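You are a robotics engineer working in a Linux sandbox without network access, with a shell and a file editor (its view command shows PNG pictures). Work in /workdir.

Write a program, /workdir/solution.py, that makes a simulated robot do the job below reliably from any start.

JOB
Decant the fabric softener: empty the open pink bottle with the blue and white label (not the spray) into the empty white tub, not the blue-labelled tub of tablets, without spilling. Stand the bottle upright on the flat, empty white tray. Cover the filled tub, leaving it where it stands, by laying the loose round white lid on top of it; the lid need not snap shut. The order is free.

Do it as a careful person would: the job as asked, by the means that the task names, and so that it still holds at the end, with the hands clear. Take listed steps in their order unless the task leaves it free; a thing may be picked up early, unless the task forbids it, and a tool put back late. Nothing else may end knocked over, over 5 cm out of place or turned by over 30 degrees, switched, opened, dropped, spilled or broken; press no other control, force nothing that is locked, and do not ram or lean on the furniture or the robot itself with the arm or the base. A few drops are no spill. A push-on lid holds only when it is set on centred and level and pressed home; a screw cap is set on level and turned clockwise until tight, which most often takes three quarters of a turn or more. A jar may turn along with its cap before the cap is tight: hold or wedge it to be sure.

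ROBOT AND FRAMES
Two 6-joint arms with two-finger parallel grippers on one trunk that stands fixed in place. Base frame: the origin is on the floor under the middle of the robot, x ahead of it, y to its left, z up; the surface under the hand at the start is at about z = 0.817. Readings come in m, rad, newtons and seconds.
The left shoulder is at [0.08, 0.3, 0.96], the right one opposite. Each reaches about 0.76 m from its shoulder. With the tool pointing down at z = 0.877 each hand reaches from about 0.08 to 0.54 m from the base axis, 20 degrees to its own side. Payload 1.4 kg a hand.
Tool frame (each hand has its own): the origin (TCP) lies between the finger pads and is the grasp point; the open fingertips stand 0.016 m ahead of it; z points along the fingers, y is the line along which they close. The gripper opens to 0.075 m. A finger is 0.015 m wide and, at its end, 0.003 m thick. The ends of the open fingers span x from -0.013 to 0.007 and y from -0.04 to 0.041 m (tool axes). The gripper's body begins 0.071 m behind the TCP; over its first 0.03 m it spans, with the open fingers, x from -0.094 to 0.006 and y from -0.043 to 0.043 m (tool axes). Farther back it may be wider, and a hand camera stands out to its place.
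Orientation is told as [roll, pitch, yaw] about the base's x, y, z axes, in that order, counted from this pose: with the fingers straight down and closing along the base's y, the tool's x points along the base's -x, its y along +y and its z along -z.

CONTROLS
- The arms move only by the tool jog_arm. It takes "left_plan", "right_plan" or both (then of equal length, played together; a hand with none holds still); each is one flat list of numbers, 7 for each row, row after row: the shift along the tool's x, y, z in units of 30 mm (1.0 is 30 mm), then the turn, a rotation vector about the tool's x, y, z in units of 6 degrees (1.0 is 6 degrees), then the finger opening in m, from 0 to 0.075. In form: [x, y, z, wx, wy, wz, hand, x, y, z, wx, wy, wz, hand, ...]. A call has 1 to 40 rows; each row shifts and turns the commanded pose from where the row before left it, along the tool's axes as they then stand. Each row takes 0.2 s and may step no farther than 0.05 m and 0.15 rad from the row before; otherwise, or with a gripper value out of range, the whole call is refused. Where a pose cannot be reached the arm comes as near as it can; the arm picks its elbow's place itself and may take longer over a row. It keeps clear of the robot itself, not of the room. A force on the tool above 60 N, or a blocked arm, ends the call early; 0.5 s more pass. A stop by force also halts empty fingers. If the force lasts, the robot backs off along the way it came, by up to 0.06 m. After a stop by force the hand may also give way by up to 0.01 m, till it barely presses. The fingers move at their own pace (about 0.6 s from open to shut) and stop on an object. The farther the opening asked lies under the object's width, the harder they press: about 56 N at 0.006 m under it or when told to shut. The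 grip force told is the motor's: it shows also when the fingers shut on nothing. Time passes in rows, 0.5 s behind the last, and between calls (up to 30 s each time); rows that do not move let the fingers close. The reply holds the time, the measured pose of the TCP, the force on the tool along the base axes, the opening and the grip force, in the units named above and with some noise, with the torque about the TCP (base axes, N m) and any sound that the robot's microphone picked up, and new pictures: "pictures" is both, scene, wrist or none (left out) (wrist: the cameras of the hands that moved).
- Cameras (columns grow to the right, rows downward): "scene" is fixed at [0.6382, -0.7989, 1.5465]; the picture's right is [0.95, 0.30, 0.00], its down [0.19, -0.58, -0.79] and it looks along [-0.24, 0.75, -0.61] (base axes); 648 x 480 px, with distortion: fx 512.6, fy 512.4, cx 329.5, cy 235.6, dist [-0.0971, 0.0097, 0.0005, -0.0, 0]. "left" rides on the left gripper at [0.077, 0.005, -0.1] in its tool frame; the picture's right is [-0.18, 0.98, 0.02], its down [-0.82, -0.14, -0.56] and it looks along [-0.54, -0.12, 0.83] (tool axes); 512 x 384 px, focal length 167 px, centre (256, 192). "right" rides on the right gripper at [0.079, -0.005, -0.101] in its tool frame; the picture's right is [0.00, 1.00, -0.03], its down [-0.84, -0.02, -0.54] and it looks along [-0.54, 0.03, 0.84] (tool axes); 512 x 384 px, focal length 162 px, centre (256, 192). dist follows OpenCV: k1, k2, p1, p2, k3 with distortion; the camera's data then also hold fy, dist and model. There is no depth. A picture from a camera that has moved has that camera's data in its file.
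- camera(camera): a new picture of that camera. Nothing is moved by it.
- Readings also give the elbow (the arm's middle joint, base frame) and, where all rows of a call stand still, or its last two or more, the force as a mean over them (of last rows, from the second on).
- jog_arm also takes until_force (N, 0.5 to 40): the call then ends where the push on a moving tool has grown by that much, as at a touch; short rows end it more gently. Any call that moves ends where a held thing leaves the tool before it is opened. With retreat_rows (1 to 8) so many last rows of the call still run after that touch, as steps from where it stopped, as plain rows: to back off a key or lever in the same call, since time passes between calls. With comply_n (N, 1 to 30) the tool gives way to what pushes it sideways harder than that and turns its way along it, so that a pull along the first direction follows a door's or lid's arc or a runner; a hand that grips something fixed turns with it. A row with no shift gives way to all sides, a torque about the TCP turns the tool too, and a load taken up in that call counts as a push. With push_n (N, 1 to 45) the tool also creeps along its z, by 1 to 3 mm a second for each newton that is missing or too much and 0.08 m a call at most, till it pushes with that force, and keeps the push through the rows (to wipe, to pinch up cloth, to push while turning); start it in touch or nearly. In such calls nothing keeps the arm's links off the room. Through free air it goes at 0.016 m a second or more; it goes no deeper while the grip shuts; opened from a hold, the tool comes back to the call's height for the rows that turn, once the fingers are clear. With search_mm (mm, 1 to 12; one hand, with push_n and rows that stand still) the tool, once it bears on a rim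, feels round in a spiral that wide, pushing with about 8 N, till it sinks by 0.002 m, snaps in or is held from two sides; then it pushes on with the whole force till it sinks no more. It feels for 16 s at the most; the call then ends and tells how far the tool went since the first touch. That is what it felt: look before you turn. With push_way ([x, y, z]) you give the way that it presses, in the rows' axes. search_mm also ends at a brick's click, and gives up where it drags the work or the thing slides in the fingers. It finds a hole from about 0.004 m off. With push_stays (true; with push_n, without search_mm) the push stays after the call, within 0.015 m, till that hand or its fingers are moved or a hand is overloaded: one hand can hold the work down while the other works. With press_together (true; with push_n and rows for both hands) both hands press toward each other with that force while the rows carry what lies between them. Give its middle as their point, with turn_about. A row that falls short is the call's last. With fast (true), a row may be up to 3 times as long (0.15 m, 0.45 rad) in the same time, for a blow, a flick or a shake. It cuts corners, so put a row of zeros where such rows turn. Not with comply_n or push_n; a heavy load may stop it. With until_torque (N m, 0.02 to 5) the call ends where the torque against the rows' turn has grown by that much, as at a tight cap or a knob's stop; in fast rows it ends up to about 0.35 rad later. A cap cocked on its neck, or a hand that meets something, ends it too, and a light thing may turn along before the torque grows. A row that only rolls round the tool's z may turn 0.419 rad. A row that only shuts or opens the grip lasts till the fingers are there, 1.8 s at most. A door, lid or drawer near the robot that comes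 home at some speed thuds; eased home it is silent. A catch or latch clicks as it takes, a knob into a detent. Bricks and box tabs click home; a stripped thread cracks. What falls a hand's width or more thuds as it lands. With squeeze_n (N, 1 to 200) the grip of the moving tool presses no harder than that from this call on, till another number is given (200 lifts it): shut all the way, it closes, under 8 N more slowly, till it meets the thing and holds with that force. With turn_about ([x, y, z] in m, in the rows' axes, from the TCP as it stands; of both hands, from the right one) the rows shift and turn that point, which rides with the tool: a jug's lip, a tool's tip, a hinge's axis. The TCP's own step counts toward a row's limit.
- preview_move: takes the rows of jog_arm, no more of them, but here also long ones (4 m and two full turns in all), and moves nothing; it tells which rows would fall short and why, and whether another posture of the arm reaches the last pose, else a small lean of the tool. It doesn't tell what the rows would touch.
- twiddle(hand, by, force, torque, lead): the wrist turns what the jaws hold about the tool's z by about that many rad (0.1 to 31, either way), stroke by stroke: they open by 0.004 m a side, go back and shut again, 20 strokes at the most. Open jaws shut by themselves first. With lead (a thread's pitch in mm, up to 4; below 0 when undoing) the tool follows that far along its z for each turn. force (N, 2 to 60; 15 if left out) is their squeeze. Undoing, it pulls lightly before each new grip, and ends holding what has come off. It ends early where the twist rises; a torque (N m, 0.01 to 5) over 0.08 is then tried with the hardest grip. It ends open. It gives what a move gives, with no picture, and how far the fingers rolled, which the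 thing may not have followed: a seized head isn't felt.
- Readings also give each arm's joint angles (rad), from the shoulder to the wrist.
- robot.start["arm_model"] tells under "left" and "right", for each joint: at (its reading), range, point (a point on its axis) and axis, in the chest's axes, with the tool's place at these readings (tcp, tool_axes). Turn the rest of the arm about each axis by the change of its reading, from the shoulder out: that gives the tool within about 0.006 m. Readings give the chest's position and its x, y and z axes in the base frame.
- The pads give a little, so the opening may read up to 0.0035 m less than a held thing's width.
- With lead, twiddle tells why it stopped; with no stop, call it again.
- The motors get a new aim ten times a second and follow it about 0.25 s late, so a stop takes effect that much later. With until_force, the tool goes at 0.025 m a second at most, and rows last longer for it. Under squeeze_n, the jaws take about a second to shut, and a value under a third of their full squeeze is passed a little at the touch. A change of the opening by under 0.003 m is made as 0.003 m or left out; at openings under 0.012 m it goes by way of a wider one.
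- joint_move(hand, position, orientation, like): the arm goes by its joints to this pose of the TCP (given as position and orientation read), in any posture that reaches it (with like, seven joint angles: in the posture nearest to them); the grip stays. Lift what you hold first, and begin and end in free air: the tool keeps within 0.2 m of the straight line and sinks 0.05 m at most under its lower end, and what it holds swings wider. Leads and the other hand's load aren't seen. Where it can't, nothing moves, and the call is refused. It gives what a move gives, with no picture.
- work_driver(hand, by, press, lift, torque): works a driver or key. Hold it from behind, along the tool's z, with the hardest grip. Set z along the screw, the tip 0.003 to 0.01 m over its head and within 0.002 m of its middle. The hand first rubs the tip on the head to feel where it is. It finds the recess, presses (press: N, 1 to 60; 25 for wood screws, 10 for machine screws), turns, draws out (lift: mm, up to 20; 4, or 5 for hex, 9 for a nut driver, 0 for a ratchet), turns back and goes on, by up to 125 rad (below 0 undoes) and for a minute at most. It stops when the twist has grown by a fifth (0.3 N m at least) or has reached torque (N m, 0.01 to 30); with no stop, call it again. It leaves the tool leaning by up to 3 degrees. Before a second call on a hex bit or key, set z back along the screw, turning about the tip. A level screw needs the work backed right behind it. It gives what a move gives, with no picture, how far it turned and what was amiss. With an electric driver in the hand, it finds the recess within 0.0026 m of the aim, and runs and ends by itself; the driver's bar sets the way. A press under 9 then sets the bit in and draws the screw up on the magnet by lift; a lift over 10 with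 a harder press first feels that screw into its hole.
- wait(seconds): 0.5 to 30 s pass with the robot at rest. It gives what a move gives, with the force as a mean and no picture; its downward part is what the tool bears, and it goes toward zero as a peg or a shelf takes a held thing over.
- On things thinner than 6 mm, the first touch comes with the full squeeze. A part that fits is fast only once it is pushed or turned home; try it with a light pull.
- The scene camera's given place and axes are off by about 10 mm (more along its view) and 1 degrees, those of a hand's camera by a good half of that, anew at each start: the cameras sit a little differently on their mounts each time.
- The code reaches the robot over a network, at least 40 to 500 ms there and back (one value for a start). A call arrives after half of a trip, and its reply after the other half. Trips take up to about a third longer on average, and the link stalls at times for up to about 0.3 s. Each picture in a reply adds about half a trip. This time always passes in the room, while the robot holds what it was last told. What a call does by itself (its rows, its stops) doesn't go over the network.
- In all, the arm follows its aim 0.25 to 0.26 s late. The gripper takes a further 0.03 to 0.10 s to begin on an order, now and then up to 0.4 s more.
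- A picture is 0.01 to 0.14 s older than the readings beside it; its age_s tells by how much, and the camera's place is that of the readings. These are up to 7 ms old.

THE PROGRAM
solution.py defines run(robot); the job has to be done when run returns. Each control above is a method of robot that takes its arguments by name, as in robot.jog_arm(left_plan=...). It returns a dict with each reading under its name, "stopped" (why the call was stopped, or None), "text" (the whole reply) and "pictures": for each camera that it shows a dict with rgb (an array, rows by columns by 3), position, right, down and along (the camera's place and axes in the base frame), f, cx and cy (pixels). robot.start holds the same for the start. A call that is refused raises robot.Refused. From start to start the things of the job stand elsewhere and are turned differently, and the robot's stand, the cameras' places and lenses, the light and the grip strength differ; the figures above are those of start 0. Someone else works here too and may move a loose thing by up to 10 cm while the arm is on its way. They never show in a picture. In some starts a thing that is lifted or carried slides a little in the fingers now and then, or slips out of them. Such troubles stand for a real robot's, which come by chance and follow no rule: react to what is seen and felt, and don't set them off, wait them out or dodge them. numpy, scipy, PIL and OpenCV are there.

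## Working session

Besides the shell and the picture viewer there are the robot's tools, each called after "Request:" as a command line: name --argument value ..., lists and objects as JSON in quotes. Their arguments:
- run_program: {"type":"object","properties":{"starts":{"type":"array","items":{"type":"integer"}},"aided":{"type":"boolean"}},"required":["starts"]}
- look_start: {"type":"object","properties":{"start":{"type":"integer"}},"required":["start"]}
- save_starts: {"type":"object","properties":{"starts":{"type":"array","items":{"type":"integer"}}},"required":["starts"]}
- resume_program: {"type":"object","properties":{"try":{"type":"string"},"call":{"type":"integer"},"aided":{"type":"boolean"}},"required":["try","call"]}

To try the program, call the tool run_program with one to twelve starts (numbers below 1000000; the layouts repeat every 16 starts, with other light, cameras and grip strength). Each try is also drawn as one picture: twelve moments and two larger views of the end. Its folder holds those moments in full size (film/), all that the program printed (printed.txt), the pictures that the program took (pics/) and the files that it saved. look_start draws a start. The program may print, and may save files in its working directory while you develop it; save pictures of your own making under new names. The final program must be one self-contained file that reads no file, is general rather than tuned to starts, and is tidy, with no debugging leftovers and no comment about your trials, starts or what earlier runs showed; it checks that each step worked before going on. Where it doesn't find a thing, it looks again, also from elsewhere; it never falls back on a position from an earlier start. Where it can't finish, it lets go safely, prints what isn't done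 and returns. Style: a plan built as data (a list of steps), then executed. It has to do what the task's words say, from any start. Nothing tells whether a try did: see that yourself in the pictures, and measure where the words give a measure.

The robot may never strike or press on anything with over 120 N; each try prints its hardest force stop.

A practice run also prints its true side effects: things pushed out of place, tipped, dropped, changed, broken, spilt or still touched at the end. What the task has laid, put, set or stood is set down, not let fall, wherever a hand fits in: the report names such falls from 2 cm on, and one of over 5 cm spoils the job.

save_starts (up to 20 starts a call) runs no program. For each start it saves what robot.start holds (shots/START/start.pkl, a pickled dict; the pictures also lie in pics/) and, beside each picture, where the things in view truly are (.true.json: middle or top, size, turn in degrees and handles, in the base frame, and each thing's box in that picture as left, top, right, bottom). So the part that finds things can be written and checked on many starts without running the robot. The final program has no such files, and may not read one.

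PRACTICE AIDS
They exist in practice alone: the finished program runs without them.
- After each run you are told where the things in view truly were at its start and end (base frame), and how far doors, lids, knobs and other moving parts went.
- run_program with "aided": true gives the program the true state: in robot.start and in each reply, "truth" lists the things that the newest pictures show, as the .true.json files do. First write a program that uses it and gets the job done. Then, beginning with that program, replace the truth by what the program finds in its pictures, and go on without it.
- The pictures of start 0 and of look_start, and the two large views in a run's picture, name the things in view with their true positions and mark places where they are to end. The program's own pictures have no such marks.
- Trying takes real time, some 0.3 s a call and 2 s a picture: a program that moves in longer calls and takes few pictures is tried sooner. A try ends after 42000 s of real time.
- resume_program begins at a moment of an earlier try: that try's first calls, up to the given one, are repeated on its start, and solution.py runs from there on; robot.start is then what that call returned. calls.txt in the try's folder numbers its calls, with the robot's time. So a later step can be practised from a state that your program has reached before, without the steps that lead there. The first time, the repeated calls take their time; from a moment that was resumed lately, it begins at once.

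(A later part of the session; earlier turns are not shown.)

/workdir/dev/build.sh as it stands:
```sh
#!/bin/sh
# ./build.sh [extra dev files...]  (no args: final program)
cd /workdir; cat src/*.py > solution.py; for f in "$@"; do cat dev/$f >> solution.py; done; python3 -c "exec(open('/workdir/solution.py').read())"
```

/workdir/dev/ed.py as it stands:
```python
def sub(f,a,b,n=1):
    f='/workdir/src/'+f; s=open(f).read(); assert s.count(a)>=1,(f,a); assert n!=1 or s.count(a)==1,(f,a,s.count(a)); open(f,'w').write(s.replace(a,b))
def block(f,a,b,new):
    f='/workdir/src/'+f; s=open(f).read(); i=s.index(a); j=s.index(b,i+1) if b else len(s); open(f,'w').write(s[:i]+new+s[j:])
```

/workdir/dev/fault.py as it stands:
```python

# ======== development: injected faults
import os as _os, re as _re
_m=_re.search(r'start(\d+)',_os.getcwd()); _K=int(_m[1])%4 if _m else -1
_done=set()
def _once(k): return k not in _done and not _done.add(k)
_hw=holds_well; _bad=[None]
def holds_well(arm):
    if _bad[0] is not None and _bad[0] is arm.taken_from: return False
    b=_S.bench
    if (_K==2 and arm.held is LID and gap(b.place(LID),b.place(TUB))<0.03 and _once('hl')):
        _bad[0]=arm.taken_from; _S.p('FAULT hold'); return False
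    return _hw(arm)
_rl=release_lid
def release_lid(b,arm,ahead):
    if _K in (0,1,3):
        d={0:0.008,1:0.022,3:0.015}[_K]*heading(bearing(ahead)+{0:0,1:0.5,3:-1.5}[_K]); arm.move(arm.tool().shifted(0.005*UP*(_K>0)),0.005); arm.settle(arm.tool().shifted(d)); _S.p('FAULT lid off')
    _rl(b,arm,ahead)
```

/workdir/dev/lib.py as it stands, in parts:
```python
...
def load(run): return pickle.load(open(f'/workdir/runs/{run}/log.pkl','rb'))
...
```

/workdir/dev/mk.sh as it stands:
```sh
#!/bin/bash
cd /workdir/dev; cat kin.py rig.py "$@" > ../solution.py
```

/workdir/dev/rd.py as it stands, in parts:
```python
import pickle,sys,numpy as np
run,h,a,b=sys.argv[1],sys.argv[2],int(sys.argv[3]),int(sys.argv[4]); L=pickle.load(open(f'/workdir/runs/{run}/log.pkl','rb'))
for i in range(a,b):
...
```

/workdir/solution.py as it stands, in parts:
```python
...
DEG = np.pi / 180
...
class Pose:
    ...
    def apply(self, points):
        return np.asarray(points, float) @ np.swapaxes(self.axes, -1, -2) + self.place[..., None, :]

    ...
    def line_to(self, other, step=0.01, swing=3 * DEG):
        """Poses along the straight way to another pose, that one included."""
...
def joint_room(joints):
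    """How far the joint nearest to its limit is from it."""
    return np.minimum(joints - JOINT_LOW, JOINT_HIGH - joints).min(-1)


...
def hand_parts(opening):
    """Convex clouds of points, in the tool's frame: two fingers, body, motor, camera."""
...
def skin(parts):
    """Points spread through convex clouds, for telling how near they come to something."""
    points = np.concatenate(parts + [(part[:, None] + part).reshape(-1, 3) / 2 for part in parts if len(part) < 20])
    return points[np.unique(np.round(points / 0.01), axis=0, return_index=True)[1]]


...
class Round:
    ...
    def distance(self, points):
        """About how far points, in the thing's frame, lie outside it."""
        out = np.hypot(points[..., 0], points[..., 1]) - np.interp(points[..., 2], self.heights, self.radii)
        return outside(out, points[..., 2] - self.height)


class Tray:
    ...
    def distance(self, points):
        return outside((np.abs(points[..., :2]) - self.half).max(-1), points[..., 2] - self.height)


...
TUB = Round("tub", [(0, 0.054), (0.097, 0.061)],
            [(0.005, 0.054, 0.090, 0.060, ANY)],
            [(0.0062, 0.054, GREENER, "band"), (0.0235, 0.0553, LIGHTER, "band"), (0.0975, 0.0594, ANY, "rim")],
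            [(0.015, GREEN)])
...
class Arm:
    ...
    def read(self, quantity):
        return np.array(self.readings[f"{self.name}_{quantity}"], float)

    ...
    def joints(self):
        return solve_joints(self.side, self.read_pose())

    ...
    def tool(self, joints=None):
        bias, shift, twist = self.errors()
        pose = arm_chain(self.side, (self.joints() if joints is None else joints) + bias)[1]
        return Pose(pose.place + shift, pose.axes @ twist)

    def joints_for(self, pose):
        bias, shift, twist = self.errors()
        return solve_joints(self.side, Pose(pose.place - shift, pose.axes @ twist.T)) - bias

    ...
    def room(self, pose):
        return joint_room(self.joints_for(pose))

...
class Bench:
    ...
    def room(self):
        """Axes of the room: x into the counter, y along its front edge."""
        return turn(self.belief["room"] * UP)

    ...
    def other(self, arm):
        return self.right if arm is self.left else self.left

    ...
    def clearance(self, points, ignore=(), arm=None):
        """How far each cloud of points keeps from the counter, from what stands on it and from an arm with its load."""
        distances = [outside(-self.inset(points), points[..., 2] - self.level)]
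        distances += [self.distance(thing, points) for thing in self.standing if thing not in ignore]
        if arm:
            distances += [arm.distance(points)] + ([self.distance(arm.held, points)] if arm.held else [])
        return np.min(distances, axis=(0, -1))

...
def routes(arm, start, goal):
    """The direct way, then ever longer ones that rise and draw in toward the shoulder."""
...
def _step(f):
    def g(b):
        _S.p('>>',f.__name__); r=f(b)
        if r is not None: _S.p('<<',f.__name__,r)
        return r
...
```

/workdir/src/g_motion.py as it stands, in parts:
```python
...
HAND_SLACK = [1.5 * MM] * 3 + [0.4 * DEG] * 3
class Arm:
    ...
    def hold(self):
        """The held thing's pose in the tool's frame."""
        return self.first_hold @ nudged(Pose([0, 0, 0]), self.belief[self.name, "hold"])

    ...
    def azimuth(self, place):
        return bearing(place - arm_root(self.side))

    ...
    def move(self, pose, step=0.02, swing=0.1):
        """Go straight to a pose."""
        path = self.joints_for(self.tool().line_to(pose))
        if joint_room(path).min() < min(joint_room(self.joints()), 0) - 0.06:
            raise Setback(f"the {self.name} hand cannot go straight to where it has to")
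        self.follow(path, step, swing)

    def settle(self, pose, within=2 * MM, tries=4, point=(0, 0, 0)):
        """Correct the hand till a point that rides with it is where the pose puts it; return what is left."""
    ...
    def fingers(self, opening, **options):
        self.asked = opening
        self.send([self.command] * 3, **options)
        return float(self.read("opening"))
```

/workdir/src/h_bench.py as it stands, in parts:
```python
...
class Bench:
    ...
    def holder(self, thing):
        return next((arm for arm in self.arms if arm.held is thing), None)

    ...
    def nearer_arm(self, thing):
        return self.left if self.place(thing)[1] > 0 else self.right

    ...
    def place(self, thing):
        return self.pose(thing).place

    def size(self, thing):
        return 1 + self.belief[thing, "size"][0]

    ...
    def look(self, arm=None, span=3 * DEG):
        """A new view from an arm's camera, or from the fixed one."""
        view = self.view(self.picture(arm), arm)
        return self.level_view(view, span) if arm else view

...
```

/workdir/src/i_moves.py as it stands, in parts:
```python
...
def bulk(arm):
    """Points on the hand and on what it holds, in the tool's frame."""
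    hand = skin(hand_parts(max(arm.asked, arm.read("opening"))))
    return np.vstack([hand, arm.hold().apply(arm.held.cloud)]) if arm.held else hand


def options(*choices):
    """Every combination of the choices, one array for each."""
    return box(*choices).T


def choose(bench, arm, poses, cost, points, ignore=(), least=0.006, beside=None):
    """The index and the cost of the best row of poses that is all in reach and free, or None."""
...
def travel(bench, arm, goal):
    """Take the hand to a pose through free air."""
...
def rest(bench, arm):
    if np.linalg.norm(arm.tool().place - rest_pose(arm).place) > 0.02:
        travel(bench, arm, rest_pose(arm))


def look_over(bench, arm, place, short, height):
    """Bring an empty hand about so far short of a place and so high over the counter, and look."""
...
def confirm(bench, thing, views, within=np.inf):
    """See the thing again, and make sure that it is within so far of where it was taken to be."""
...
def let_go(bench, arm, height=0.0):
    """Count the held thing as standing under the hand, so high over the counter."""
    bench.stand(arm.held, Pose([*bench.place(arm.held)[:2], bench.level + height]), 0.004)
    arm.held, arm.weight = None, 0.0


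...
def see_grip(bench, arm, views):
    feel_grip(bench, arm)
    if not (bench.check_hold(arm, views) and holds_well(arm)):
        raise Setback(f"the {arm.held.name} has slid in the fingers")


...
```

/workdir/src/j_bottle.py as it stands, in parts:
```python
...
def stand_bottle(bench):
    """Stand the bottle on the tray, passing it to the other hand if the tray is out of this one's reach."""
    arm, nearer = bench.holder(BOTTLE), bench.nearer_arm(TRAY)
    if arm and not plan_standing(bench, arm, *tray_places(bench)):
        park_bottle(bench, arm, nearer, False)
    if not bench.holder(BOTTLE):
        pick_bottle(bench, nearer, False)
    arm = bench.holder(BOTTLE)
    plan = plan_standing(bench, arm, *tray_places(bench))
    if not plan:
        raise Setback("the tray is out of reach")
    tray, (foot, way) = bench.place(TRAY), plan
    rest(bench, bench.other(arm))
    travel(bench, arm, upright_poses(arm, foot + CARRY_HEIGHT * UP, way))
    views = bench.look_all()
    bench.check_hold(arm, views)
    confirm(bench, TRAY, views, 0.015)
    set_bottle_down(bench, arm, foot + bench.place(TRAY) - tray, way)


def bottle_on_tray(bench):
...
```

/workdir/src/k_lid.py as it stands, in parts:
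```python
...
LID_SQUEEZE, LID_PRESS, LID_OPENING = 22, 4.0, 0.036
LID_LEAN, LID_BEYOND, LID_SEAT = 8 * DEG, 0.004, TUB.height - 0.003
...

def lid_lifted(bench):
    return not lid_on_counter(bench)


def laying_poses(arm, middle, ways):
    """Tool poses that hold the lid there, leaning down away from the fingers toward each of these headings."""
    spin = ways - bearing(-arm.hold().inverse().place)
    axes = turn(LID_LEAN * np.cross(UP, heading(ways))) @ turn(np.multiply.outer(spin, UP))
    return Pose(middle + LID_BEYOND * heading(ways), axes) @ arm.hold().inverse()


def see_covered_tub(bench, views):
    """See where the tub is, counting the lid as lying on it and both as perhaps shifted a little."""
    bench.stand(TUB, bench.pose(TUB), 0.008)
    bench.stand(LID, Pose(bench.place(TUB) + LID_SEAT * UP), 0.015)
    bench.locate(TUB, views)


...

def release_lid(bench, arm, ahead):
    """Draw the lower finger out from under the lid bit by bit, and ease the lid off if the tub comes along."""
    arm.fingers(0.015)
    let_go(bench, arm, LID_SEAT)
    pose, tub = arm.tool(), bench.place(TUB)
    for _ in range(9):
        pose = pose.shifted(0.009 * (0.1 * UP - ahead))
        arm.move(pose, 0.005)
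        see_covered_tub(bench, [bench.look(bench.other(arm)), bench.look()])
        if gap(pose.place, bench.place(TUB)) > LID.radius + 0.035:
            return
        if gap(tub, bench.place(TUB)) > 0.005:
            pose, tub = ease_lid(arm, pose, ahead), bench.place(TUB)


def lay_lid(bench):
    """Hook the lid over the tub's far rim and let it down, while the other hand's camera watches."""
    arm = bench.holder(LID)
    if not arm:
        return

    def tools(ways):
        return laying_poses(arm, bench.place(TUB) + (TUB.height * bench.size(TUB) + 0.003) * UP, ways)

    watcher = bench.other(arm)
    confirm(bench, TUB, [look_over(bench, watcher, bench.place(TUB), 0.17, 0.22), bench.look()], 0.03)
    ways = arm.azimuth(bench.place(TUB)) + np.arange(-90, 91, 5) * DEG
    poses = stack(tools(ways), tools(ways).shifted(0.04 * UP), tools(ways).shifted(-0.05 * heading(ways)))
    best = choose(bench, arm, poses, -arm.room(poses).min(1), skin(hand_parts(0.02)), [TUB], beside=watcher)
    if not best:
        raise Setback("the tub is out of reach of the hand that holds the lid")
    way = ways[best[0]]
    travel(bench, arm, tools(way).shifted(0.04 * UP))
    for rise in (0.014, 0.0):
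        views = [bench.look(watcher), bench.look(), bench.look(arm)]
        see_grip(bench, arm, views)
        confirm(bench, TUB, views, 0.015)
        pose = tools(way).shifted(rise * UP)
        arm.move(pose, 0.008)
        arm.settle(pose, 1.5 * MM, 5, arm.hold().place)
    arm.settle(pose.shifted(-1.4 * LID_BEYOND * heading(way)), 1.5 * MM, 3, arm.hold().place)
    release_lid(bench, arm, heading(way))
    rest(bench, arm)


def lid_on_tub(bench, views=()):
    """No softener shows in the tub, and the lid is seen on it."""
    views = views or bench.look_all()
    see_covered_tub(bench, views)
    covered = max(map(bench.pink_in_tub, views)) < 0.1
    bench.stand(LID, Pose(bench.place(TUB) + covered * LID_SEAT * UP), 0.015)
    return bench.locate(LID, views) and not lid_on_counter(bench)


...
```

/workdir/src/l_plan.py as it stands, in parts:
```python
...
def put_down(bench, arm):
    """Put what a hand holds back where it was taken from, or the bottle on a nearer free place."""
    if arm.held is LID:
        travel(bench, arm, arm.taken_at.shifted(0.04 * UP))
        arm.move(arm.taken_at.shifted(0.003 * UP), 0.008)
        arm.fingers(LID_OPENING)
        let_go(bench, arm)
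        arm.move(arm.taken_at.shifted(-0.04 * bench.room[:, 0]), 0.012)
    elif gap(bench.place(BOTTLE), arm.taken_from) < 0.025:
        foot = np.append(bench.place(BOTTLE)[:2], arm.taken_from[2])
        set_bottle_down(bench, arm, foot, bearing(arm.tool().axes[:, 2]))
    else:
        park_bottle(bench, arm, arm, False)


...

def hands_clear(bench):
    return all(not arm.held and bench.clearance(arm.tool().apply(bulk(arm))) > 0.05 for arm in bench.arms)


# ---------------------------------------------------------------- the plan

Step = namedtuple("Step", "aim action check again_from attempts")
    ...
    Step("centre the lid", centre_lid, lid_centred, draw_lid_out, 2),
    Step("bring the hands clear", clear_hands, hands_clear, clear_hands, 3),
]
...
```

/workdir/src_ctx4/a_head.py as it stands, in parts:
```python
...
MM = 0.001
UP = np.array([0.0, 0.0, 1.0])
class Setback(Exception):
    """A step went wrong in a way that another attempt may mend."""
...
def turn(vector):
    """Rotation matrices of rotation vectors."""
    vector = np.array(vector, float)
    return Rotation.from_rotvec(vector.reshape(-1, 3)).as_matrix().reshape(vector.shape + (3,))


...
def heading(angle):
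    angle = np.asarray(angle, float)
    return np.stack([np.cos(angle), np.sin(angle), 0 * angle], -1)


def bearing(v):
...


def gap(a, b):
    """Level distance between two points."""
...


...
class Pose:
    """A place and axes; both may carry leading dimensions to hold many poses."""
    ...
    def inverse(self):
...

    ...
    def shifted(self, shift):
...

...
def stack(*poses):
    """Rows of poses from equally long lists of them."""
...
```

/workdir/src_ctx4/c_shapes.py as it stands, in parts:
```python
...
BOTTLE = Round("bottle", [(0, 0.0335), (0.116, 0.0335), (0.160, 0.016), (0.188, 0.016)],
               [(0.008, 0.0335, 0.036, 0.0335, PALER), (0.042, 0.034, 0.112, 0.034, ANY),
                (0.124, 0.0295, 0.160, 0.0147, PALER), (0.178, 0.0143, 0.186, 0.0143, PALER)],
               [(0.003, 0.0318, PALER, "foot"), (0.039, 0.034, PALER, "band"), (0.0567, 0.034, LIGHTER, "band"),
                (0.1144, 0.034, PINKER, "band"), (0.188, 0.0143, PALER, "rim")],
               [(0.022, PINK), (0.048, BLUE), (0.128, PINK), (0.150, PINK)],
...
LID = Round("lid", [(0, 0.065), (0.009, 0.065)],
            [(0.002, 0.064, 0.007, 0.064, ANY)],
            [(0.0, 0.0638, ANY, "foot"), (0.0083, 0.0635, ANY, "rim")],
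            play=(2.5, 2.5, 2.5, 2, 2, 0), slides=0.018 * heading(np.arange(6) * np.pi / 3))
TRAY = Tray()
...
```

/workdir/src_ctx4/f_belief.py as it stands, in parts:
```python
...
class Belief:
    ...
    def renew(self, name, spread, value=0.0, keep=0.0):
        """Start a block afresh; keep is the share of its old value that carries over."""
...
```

```bash
cd /workdir && s=128; n=$(grep -n ">> take_lid" runs/023_start$s/trace.txt | head -1 | cut -d: -f1); sed -n "$n,\$p" runs/023_start$s/trace.txt | grep -v "<<\|clear\|locate bottle\|locate tray" | sed 's/ tilt 0.0//' | cut -c1-190 | head -22; echo; grep -B6 -A3 "no free way" runs/023_start129/trace.txt | cut -c1-190; grep -A12 "FAULT" runs/023_start132/trace.txt | cut -c1-130; python3 - <<'E'
import pickle,numpy as np
for run,rng in (('023_start128',range(140,165)),('022_start128',range(150,160))):
    L=pickle.load(open(f'runs/{run}/log.pkl','rb'))
    for i in rng:
        n,k,r,_=L[i]
        if 'left_plan' in k: print(run,i,r['left_position'],r['left_orientation'])
E
```

```text
146 180.2 >> take_lid
149 186.0 locate lid True s0.71/1.0 r0.62/0.6 [ 0.469 -0.333  0.82 ] err [ 4. -1. -2.] ttilt 0
150 189.0 settle right 1.9 w -1.9 room 0.15
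151 190.7 settle right 2.0 w -1.1 room 0.17
152 193.5 fingers right 0.0124 [ 0.408 -0.327  0.823] az 35 pitch 10 19.0
156 196.6 hold True r0.79/0.5X l0.77/0.8X s0.69/0.9 r0.79/0.5 s0.69/0.9X l0.77/0.8 [ 0.465 -0.331  0.869] tilt 19.0 err [ 8. -1.  4.] ttilt 21 tcp in thing [-61.   4.  -2.] [-0.08  0.99  0.1
156 196.6 >> lid_lifted
156 196.6 >> lay_lid
159 202.2 locate tub True s0.79/1.0 l0.80/1.0 [ 0.512 -0.071  0.864] err [ 3. -0. -2.] ttilt 0
159 202.2 SETBACK the tub is out of reach of the hand that holds the lid
159 202.2 >> secure_loads
163 204.4 hold True r0.92/0.5 l0.81/0.5 s0.66/1.0 [ 0.463 -0.332  0.864] tilt 20.4 err [ 6. -2. -1.] ttilt 20 tcp in thing [-62.   4.   3.] [-0.07  0.98  0.16] op 0.0083
163 204.4 >> withdraw
163 204.4 >> survey
167 208.9 locate tub True l0.73/1.0 s0.79/1.0 r0.78/0.6 [ 0.513 -0.071  0.864] err [ 4.  0. -2.] ttilt 0
167 208.9 >> draw_lid_out
167 208.9 >> lid_at_hand
167 208.9 >> take_lid
167 208.9 >> lid_lifted
167 208.9 >> lay_lid
170 215.0 locate tub True s0.79/1.0 l0.79/1.0 [ 0.512 -0.071  0.864] err [ 3.  0. -2.] ttilt 0
170 215.0 SETBACK the tub is out of reach of the hand that holds the lid

193 232.2 locate tub True s0.77/0.5 [ 0.632 -0.096  0.858] tilt 0.0 err [ 2.  2. -1.] ttilt 0
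196 235.2 locate tub True s0.76/0.5 [ 0.632 -0.096  0.858] tilt 0.0 err [ 2.  2. -1.] ttilt 0
199 237.8 locate tub True s0.76/0.5 [ 0.632 -0.096  0.858] tilt 0.0 err [ 2.  2. -1.] ttilt 0
202 240.4 locate tub True s0.77/0.5 [ 0.632 -0.096  0.858] tilt 0.0 err [ 2.  2. -1.] ttilt 0
205 243.1 locate tub True s0.76/0.5 [ 0.632 -0.096  0.858] tilt 0.0 err [ 2.  2. -1.] ttilt 0
208 245.6 locate tub True s0.76/0.5 [ 0.632 -0.096  0.858] tilt 0.0 err [ 2.  2. -1.] ttilt 0
208 245.6 SETBACK the right hand has no free way
208 245.6 >> secure_loads
209 248.8 >> withdraw
209 248.8 >> survey
169 199.2 FAULT lid off
170 200.6 fingers right 0.0154 [ 0.489 -0.067  0.938] az 61 pitch 4 0.1
173 201.9 locate tub True l0.79/0.5 s0.82/0.5 [ 0.532 -0.048  0.872] tilt 0.0 err [ 2.  0. -0.] ttilt 0
176 204.2 locate tub True l0.75/0.5 s0.83/0.5 [ 0.525 -0.051  0.872] tilt 0.0 err [ 2.  1. -0.] ttilt 0
178 207.5 EASED
181 208.9 locate tub True l0.77/0.5 s0.84/0.5 [ 0.524 -0.051  0.872] tilt 0.0 err [ 2.  1. -0.] ttilt 0
184 211.1 locate tub True l0.76/0.5 s0.83/0.5 [ 0.524 -0.051  0.872] tilt 0.0 err [ 2.  1. -0.] ttilt 0
187 213.0 locate tub True l0.77/0.5 s0.84/0.5 [ 0.524 -0.051  0.871] tilt 0.0 err [ 2.  1. -1.] ttilt 0
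190 215.0 locate tub True l0.75/0.5 s0.83/0.5 [ 0.524 -0.051  0.871] tilt 0.0 err [ 2.  1. -1.] ttilt 0
193 217.0 locate tub True l0.76/0.5 s0.83/0.5 [ 0.524 -0.051  0.871] tilt 0.0 err [ 2.  1. -1.] ttilt 0
194 221.8 >> lid_on_tub
197 221.8 locate tub True l0.71/0.5 s0.83/0.5 r0.83/0.5 [ 0.524 -0.051  0.872] tilt 0.0 err [ 2.  1. -0.] ttilt 0
197 221.8 pink left 0.00 lightened 2.8
023_start128 143 [0.2982, 0.3794, 1.0499] [-0.014, -0.569, -0.227]
023_start128 157 [0.3772, 0.0373, 1.0353] [-0.019, -0.44, -0.656]
022_start128 151 [0.3763, 0.0348, 1.0356] [-0.021, -0.443, -0.656]
```

```bash
cd /workdir/dev && cat replay.py | cut -c1-200; cat > t24.py <<'E'
# exact replay of a logged run with its own solution.py; stops at the n-th Setback containing a text
import pickle,sys,os,numpy as np
def replay(run,text):
    L=pickle.load(open(f'/workdir/runs/{run}/log.pkl','rb')); src=open(f'/workdir/runs/{run}/solution.py').read()
    d=f'/tmp/rp/{run}'; os.makedirs(d,exist_ok=True); os.chdir(d)
    G={'__name__':'sol'}; exec(compile(src,'sol','exec'),G)
    class Stop(BaseException): pass
    class R:
        start=L[0][2]; Refused=ValueError; i=0
        def __getattr__(s,n):
            def f(**k):
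                s.i+=1; assert L[s.i][0]==n,(s.i,n); return L[s.i][2]
            return f
    S=G['Setback']; i0=S.__init__; F=[]
    def init(e,*a):
        i0(e,*a)
        if text in a[0]: F.append(sys._getframe(1).f_locals.copy()); raise Stop
    S.__init__=init
    try: G['run'](R())
    except Stop: pass
    np.set_printoptions(precision=3,suppress=True,linewidth=200)
    return G,F[0]
E
cat > /tmp/a.py <<'E'
import sys; sys.path.insert(0,'/workdir/dev')
from t24 import *
G,F=replay('023_start128','out of reach'); globals().update({k:v for k,v in G.items() if k!='__name__'}); globals().update(F)
print(np.round(ways/DEG)); print(arm.room(poses).min(1)); pts=skin(hand_parts(0.02))
print(bench.clearance(poses.apply(pts),[TUB]).min(1)); print(bench.clearance(poses.apply(pts),[TUB],watcher).min(1)); print(arm.joints_for(poses)[18])
E
python3 /tmp/a.py; cat > /tmp/b.py <<'E'
import sys; sys.path.insert(0,'/workdir/dev')
from t24 import *
G,F=replay('023_start129','no free way'); globals().update({k:v for k,v in G.items() if k!='__name__'}); globals().update(F)
print(start.place,goal.place,at_ends,arm.joints(),other.tool().place,bench.clearance(start.apply(points)),other.distance(start.apply(points)).min())
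for route in list(routes(arm,start,goal))[:6]:
    path=np.vstack([arm.joints_for(a.line_to(b)) for a,b in zip(route,route[1:])]); t=arm.tool(path); print(joint_room(path).min(),bench.clearance(t.apply(points)).min(),other.distance(t.apply(points)).min())
E
python3 /tmp/b.py
```

```text
from lib import *
import lib
class End(BaseException): pass
class Replay:
    Refused=ValueError
    def __init__(s,run,stop=10**9): s.L=load(run); s.start=s.L[0][2]; s.i=0; s.stop=stop; s.last=s.start
    def camera(s,camera):
        if s.i>=s.stop: raise End
        j=s.i+1
        while j<len(s.L) and s.L[j][0]!='camera': s.last=s.L[j][2]; B[-1].readings.update(s.last); j+=1
        if j>=len(s.L) or s.L[j][1]['camera']!=camera: print('diverged at',j); raise End
        s.i=j; return s.L[j][2]
    def jog_arm(s,**k):
        if s.i>=s.stop: raise End
        if s.i+1<len(s.L) and s.L[s.i+1][0]!='camera': s.i+=1; s.last=s.L[s.i][2]
        return s.last
    wait=jog_arm
B=[]; VS={}; I0=Bench.__init__; V0=Bench.view
def _i(b,r): B.append(b); I0(b,r)
def _v(b,*a): v=V0(b,*a); VS[b.robot.i]=v; return v
Bench.__init__=_i; Bench.view=_v
def upto(run,i):
    try: lib.run(Replay(run,i))
    except End: pass
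    return B[-1]
[-63. -58. -53. -48. -43. -38. -33. -28. -23. -18. -13.  -8.  -3.   2.   7.  12.  17.  22.  27.  32.  37.  42.  47.  52.  57.  62.  67.  72.  77.  82.  87.  92.  97. 102. 107. 112. 117.]
[-0.094 -0.002  0.011 -0.023 -0.064 -0.114 -0.164 -0.212 -0.255 -0.291 -0.317 -0.329 -0.328 -0.313 -0.285 -0.249 -0.207 -0.163 -0.119 -0.082 -0.062 -0.1   -0.537 -1.234 -1.792 -1.753 -1.849 -1.976
 -2.114 -2.256 -2.4   -2.542 -2.682 -2.818 -2.984 -3.145 -3.298]
[0.069 0.071 0.074 0.077 0.079 0.076 0.073 0.07  0.067 0.064 0.063 0.062 0.062 0.062 0.062 0.062 0.062 0.062 0.062 0.062 0.062 0.062 0.062 0.062 0.062 0.062 0.062 0.062 0.062 0.062 0.062 0.062 0.062
 0.062 0.062 0.062 0.062]
[0.017 0.018 0.02  0.023 0.027 0.027 0.029 0.033 0.039 0.047 0.055 0.062 0.062 0.062 0.062 0.062 0.062 0.062 0.062 0.062 0.062 0.062 0.062 0.062 0.062 0.062 0.062 0.062 0.062 0.062 0.062 0.062 0.062
 0.062 0.062 0.062 0.062]
[[ 0.093  0.762  2.247 -1.505  0.536  1.687]
 [ 0.093  0.609  2.262 -1.368  0.536  1.687]
 [ 0.034  0.704  2.447 -1.654  0.477  1.694]]
[ 0.591 -0.004  0.939] [ 0.3  -0.38  1.05] 0.024486513076210234 [ 0.758  0.889  1.772 -1.194  2.726  1.672] [0.493 0.002 1.03 ] 0.028351564819700404 0.024486513076210234
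0.2303272008552657 0.02667031865453932 0.0068849999973153025
0.19397681118926302 0.03474633474772304 -0.07217862766619319
0.19397681118926302 0.03485126011915119 -0.106366051537541
0.12001486285238605 0.03490121828207156 -0.10540842046012283
-0.008902314874931205 0.034937654561480784 -0.09822178427372655
-0.29096515078314744 0.03498049865563883 -0.09864924096057412
```

```bash
cd /workdir && python3 - <<'E'
import sys; sys.path.insert(0,'dev')
from ed import *
block('k_lid.py','def laying_poses(','def see_covered_tub(','''def laying_poses(bench, arm, way, lean):
    """Tool poses that hold the lid over the tub, leaning down toward a heading, with its skirt past the far rim."""
    way, lean = np.asarray(way), np.asarray(lean)[..., None]
    spin = way - bearing(-arm.hold().inverse().place)
    height = TUB.height * bench.size(TUB) - 0.006 + LID.radius * np.sin(lean)
    axes = turn(lean * np.cross(UP, heading(way))) @ turn(spin[..., None] * UP)
    return Pose(bench.place(TUB) + height * UP + LID_BEYOND * heading(way), axes) @ arm.hold().inverse()


def plan_laying(bench, arm):
    """The heading and the lean at which the held lid is best laid on the tub, or None."""
    way, lean = options(arm.azimuth(bench.place(TUB)) + np.arange(-90, 91, 5) * DEG,
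                        LID_LEAN + np.arange(0, 7, 2) * DEG)
    poses = laying_poses(bench, arm, way, lean)
    poses = stack(poses, poses.shifted(0.04 * UP), poses.shifted(-0.06 * heading(way)))
    best = choose(bench, arm, poses, 8 * lean - arm.room(poses).min(1), skin(hand_parts(0.02)), [TUB],
                  beside=bench.other(arm))
    return best and (way[best[0]], lean[best[0]])


''')
sub('k_lid.py','def release_lid(bench, arm, ahead):','def release_lid(bench, arm, ahead, lean):')
sub('k_lid.py','pose, tub = arm.tool(), bench.place(TUB)','pose, tub = arm.tool().shifted(2 * LID.radius * (LID_LEAN - lean) * UP), bench.place(TUB)')
block('k_lid.py','def lay_lid(','def lid_on_tub(','''def lay_lid(bench):
    """Hook the lid over the tub's far rim and let it down, while the other hand's camera watches."""
    arm = bench.holder(LID)
    if not arm:
        return
    watcher = bench.other(arm)
    confirm(bench, TUB, [look_over(bench, watcher, bench.place(TUB), 0.17, 0.22), bench.look()], 0.03)
    plan = plan_laying(bench, arm)
    if not plan:
        return_lid(bench, arm)
        raise Setback("the lid could not be laid on the tub as it was held")
    ahead = heading(plan[0])
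    travel(bench, arm, laying_poses(bench, arm, *plan).shifted(0.04 * UP))
    for rise in (0.014, 0.0):
        views = [bench.look(watcher), bench.look(), bench.look(arm)]
        see_grip(bench, arm, views)
        confirm(bench, TUB, views, 0.015)
        pose = laying_poses(bench, arm, *plan).shifted(rise * UP)
        arm.move(pose, 0.008)
        arm.settle(pose, 1.5 * MM, 5, arm.hold().place)
    arm.settle(pose.shifted(-1.4 * LID_BEYOND * ahead), 1.5 * MM, 3, arm.hold().place)
    release_lid(bench, arm, ahead, plan[1])
    rest(bench, watcher)
    rest(bench, arm)


''')
sub('k_lid.py','def lid_lifted(','''def return_lid(bench, arm):
    """Put the lid back on the counter's edge."""
    travel(bench, arm, arm.taken_at.shifted(0.04 * UP))
    arm.move(arm.taken_at.shifted(0.003 * UP), 0.008)
    arm.fingers(LID_OPENING)
    let_go(bench, arm)
    arm.move(arm.taken_at.shifted(-0.04 * bench.room[:, 0]), 0.012)
    rest(bench, arm)


def lid_lifted(''')
s=open('src/k_lid.py').read(); a=s.index('def return_lid('); b=s.index('def lid_lifted('); c=s.index('def laying_poses('); open('src/k_lid.py','w').write(s[:a]+s[b:c]+s[a:b]+s[c:])
block('l_plan.py','        travel(bench, arm, arm.taken_at','    elif gap(bench.place(BOTTLE)','        return_lid(bench, arm)\n')
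E
sed -i 's/def release_lid(b,arm,ahead):/def release_lid(b,arm,ahead,lean):/; s/_rl(b,arm,ahead)/_rl(b,arm,ahead,lean)/' dev/fault.py
dev/build.sh spy.py; cd dev; nproc; for k in 0 1 2 3; do (python3 mock.py n $((k*40)) $((k*40+40)) > /tmp/n$k.txt; python3 mock.py m $((200+k*40)) $((200+k*40+40)) > /tmp/m$k.txt) & done; wait; cat /tmp/n?.txt /tmp/m?.txt | wc -l; cat /tmp/n?.txt /tmp/m?.txt | grep -i "setback\|not done\|error" | cut -c1-330
```

```text
2
520
```

```bash
cd /workdir && for k in 0 1 2 3; do grep -c "Done\.$" /tmp/n$k.txt /tmp/m$k.txt; done | tr '\n' ' '; dev/build.sh; awk 'length>120{print FNR": "$0}' solution.py; python3 - <<'E'
import ast,re,collections
s=open('solution.py').read(); t=ast.parse(s)
names=set()
for n in ast.walk(t):
    if isinstance(n,(ast.FunctionDef,ast.ClassDef)): names.add(n.name)
    if isinstance(n,ast.Name) and isinstance(n.ctx,ast.Store): names.add(n.id)
    if isinstance(n,ast.Attribute) and isinstance(n.ctx,ast.Store): names.add(n.attr)
    if isinstance(n,ast.arg): names.add(n.arg)
c=collections.Counter(re.findall(r'\w+',s))
print([n for n in names if c[n]<2])
for f in ast.walk(t):
    if isinstance(f,ast.FunctionDef):
        st={n.id for n in ast.walk(f) if isinstance(n,ast.Name) and isinstance(n.ctx,ast.Store)}|{a.arg for a in f.args.args}
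        ld={n.id for n in ast.walk(f) if isinstance(n,ast.Name) and isinstance(n.ctx,ast.Load)}
        u=st-ld-{'_','self'}
        if u: print(f.name,u)
E
python3 -m pyflakes solution.py 2>&1 | head
```

```text
/tmp/n0.txt:40 /tmp/m0.txt:40 /tmp/n1.txt:40 /tmp/m1.txt:40 /tmp/n2.txt:40 /tmp/m2.txt:40 /tmp/n3.txt:40 /tmp/m3.txt:40 688:         return Pose(self.read("position"), Rotation.from_euler("xyz", self.read("orientation")).as_matrix() * [-1, 1, -1])
771:             self.belief.renew((self.name, "slack"), HAND_SLACK, keep=0.98 * np.exp(-np.abs(self.joints() - before).max()))
937:         """The thing's outline fitted in each view that shows the guessed place, and how convincing they are together."""
['__matmul__', 'run']
outline {'eye'}
python3.13: No module named pyflakes
```

```bash
cd /workdir && python3 - <<'E'
import sys; sys.path.insert(0,'dev')
from ed import *
sub('g_motion.py','''        return Pose(self.read("position"), Rotation.from_euler("xyz", self.read("orientation")).as_matrix() * [-1, 1, -1])
''','''        axes = Rotation.from_euler("xyz", self.read("orientation")).as_matrix() * [-1, 1, -1]
        return Pose(self.read("position"), axes)
''')
sub('g_motion.py','''            self.belief.renew((self.name, "slack"), HAND_SLACK, keep=0.98 * np.exp(-np.abs(self.joints() - before).max()))
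''','''            swing = np.abs(self.joints() - before).max()
            self.belief.renew((self.name, "slack"), HAND_SLACK, keep=0.98 * np.exp(-swing))
''')
sub('h_bench.py','''"""The thing's outline fitted in each view that shows the guessed place, and how convincing they are together."""''','''"""How convincing the thing's outline is near a guessed pose, and its fit in each view that shows it."""''')
sub('j_bottle.py','''    arm, nearer = bench.holder(BOTTLE), bench.nearer_arm(TRAY)
''','''    if bottle_on_tray(bench):
        return
    arm, nearer = bench.holder(BOTTLE), bench.nearer_arm(TRAY)
''')
block('l_plan.py','def hands_clear(','# ---------------------------------------------------------------- the plan','''def job_holds(bench):
    clear = all(not arm.held and bench.clearance(arm.tool().apply(bulk(arm))) > 0.05 for arm in bench.arms)
    return clear and bottle_on_tray(bench) and lid_on_tub(bench)


''')
sub('l_plan.py','Step("bring the hands clear", clear_hands, hands_clear, clear_hands, 3)','Step("bring the hands clear and see that all still holds", clear_hands, job_holds, stand_bottle, 3)')
E
dev/build.sh spy.py; cd dev; python3 mock.py 0 10
```

```text
0 1s l:b p19 a-0 | tilt130 | r:l p12 a38 | Done.
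10 2s r:b p14 a0 | tilt130 | l:b p19 a0 | r:l p10 a39 | Done.
```

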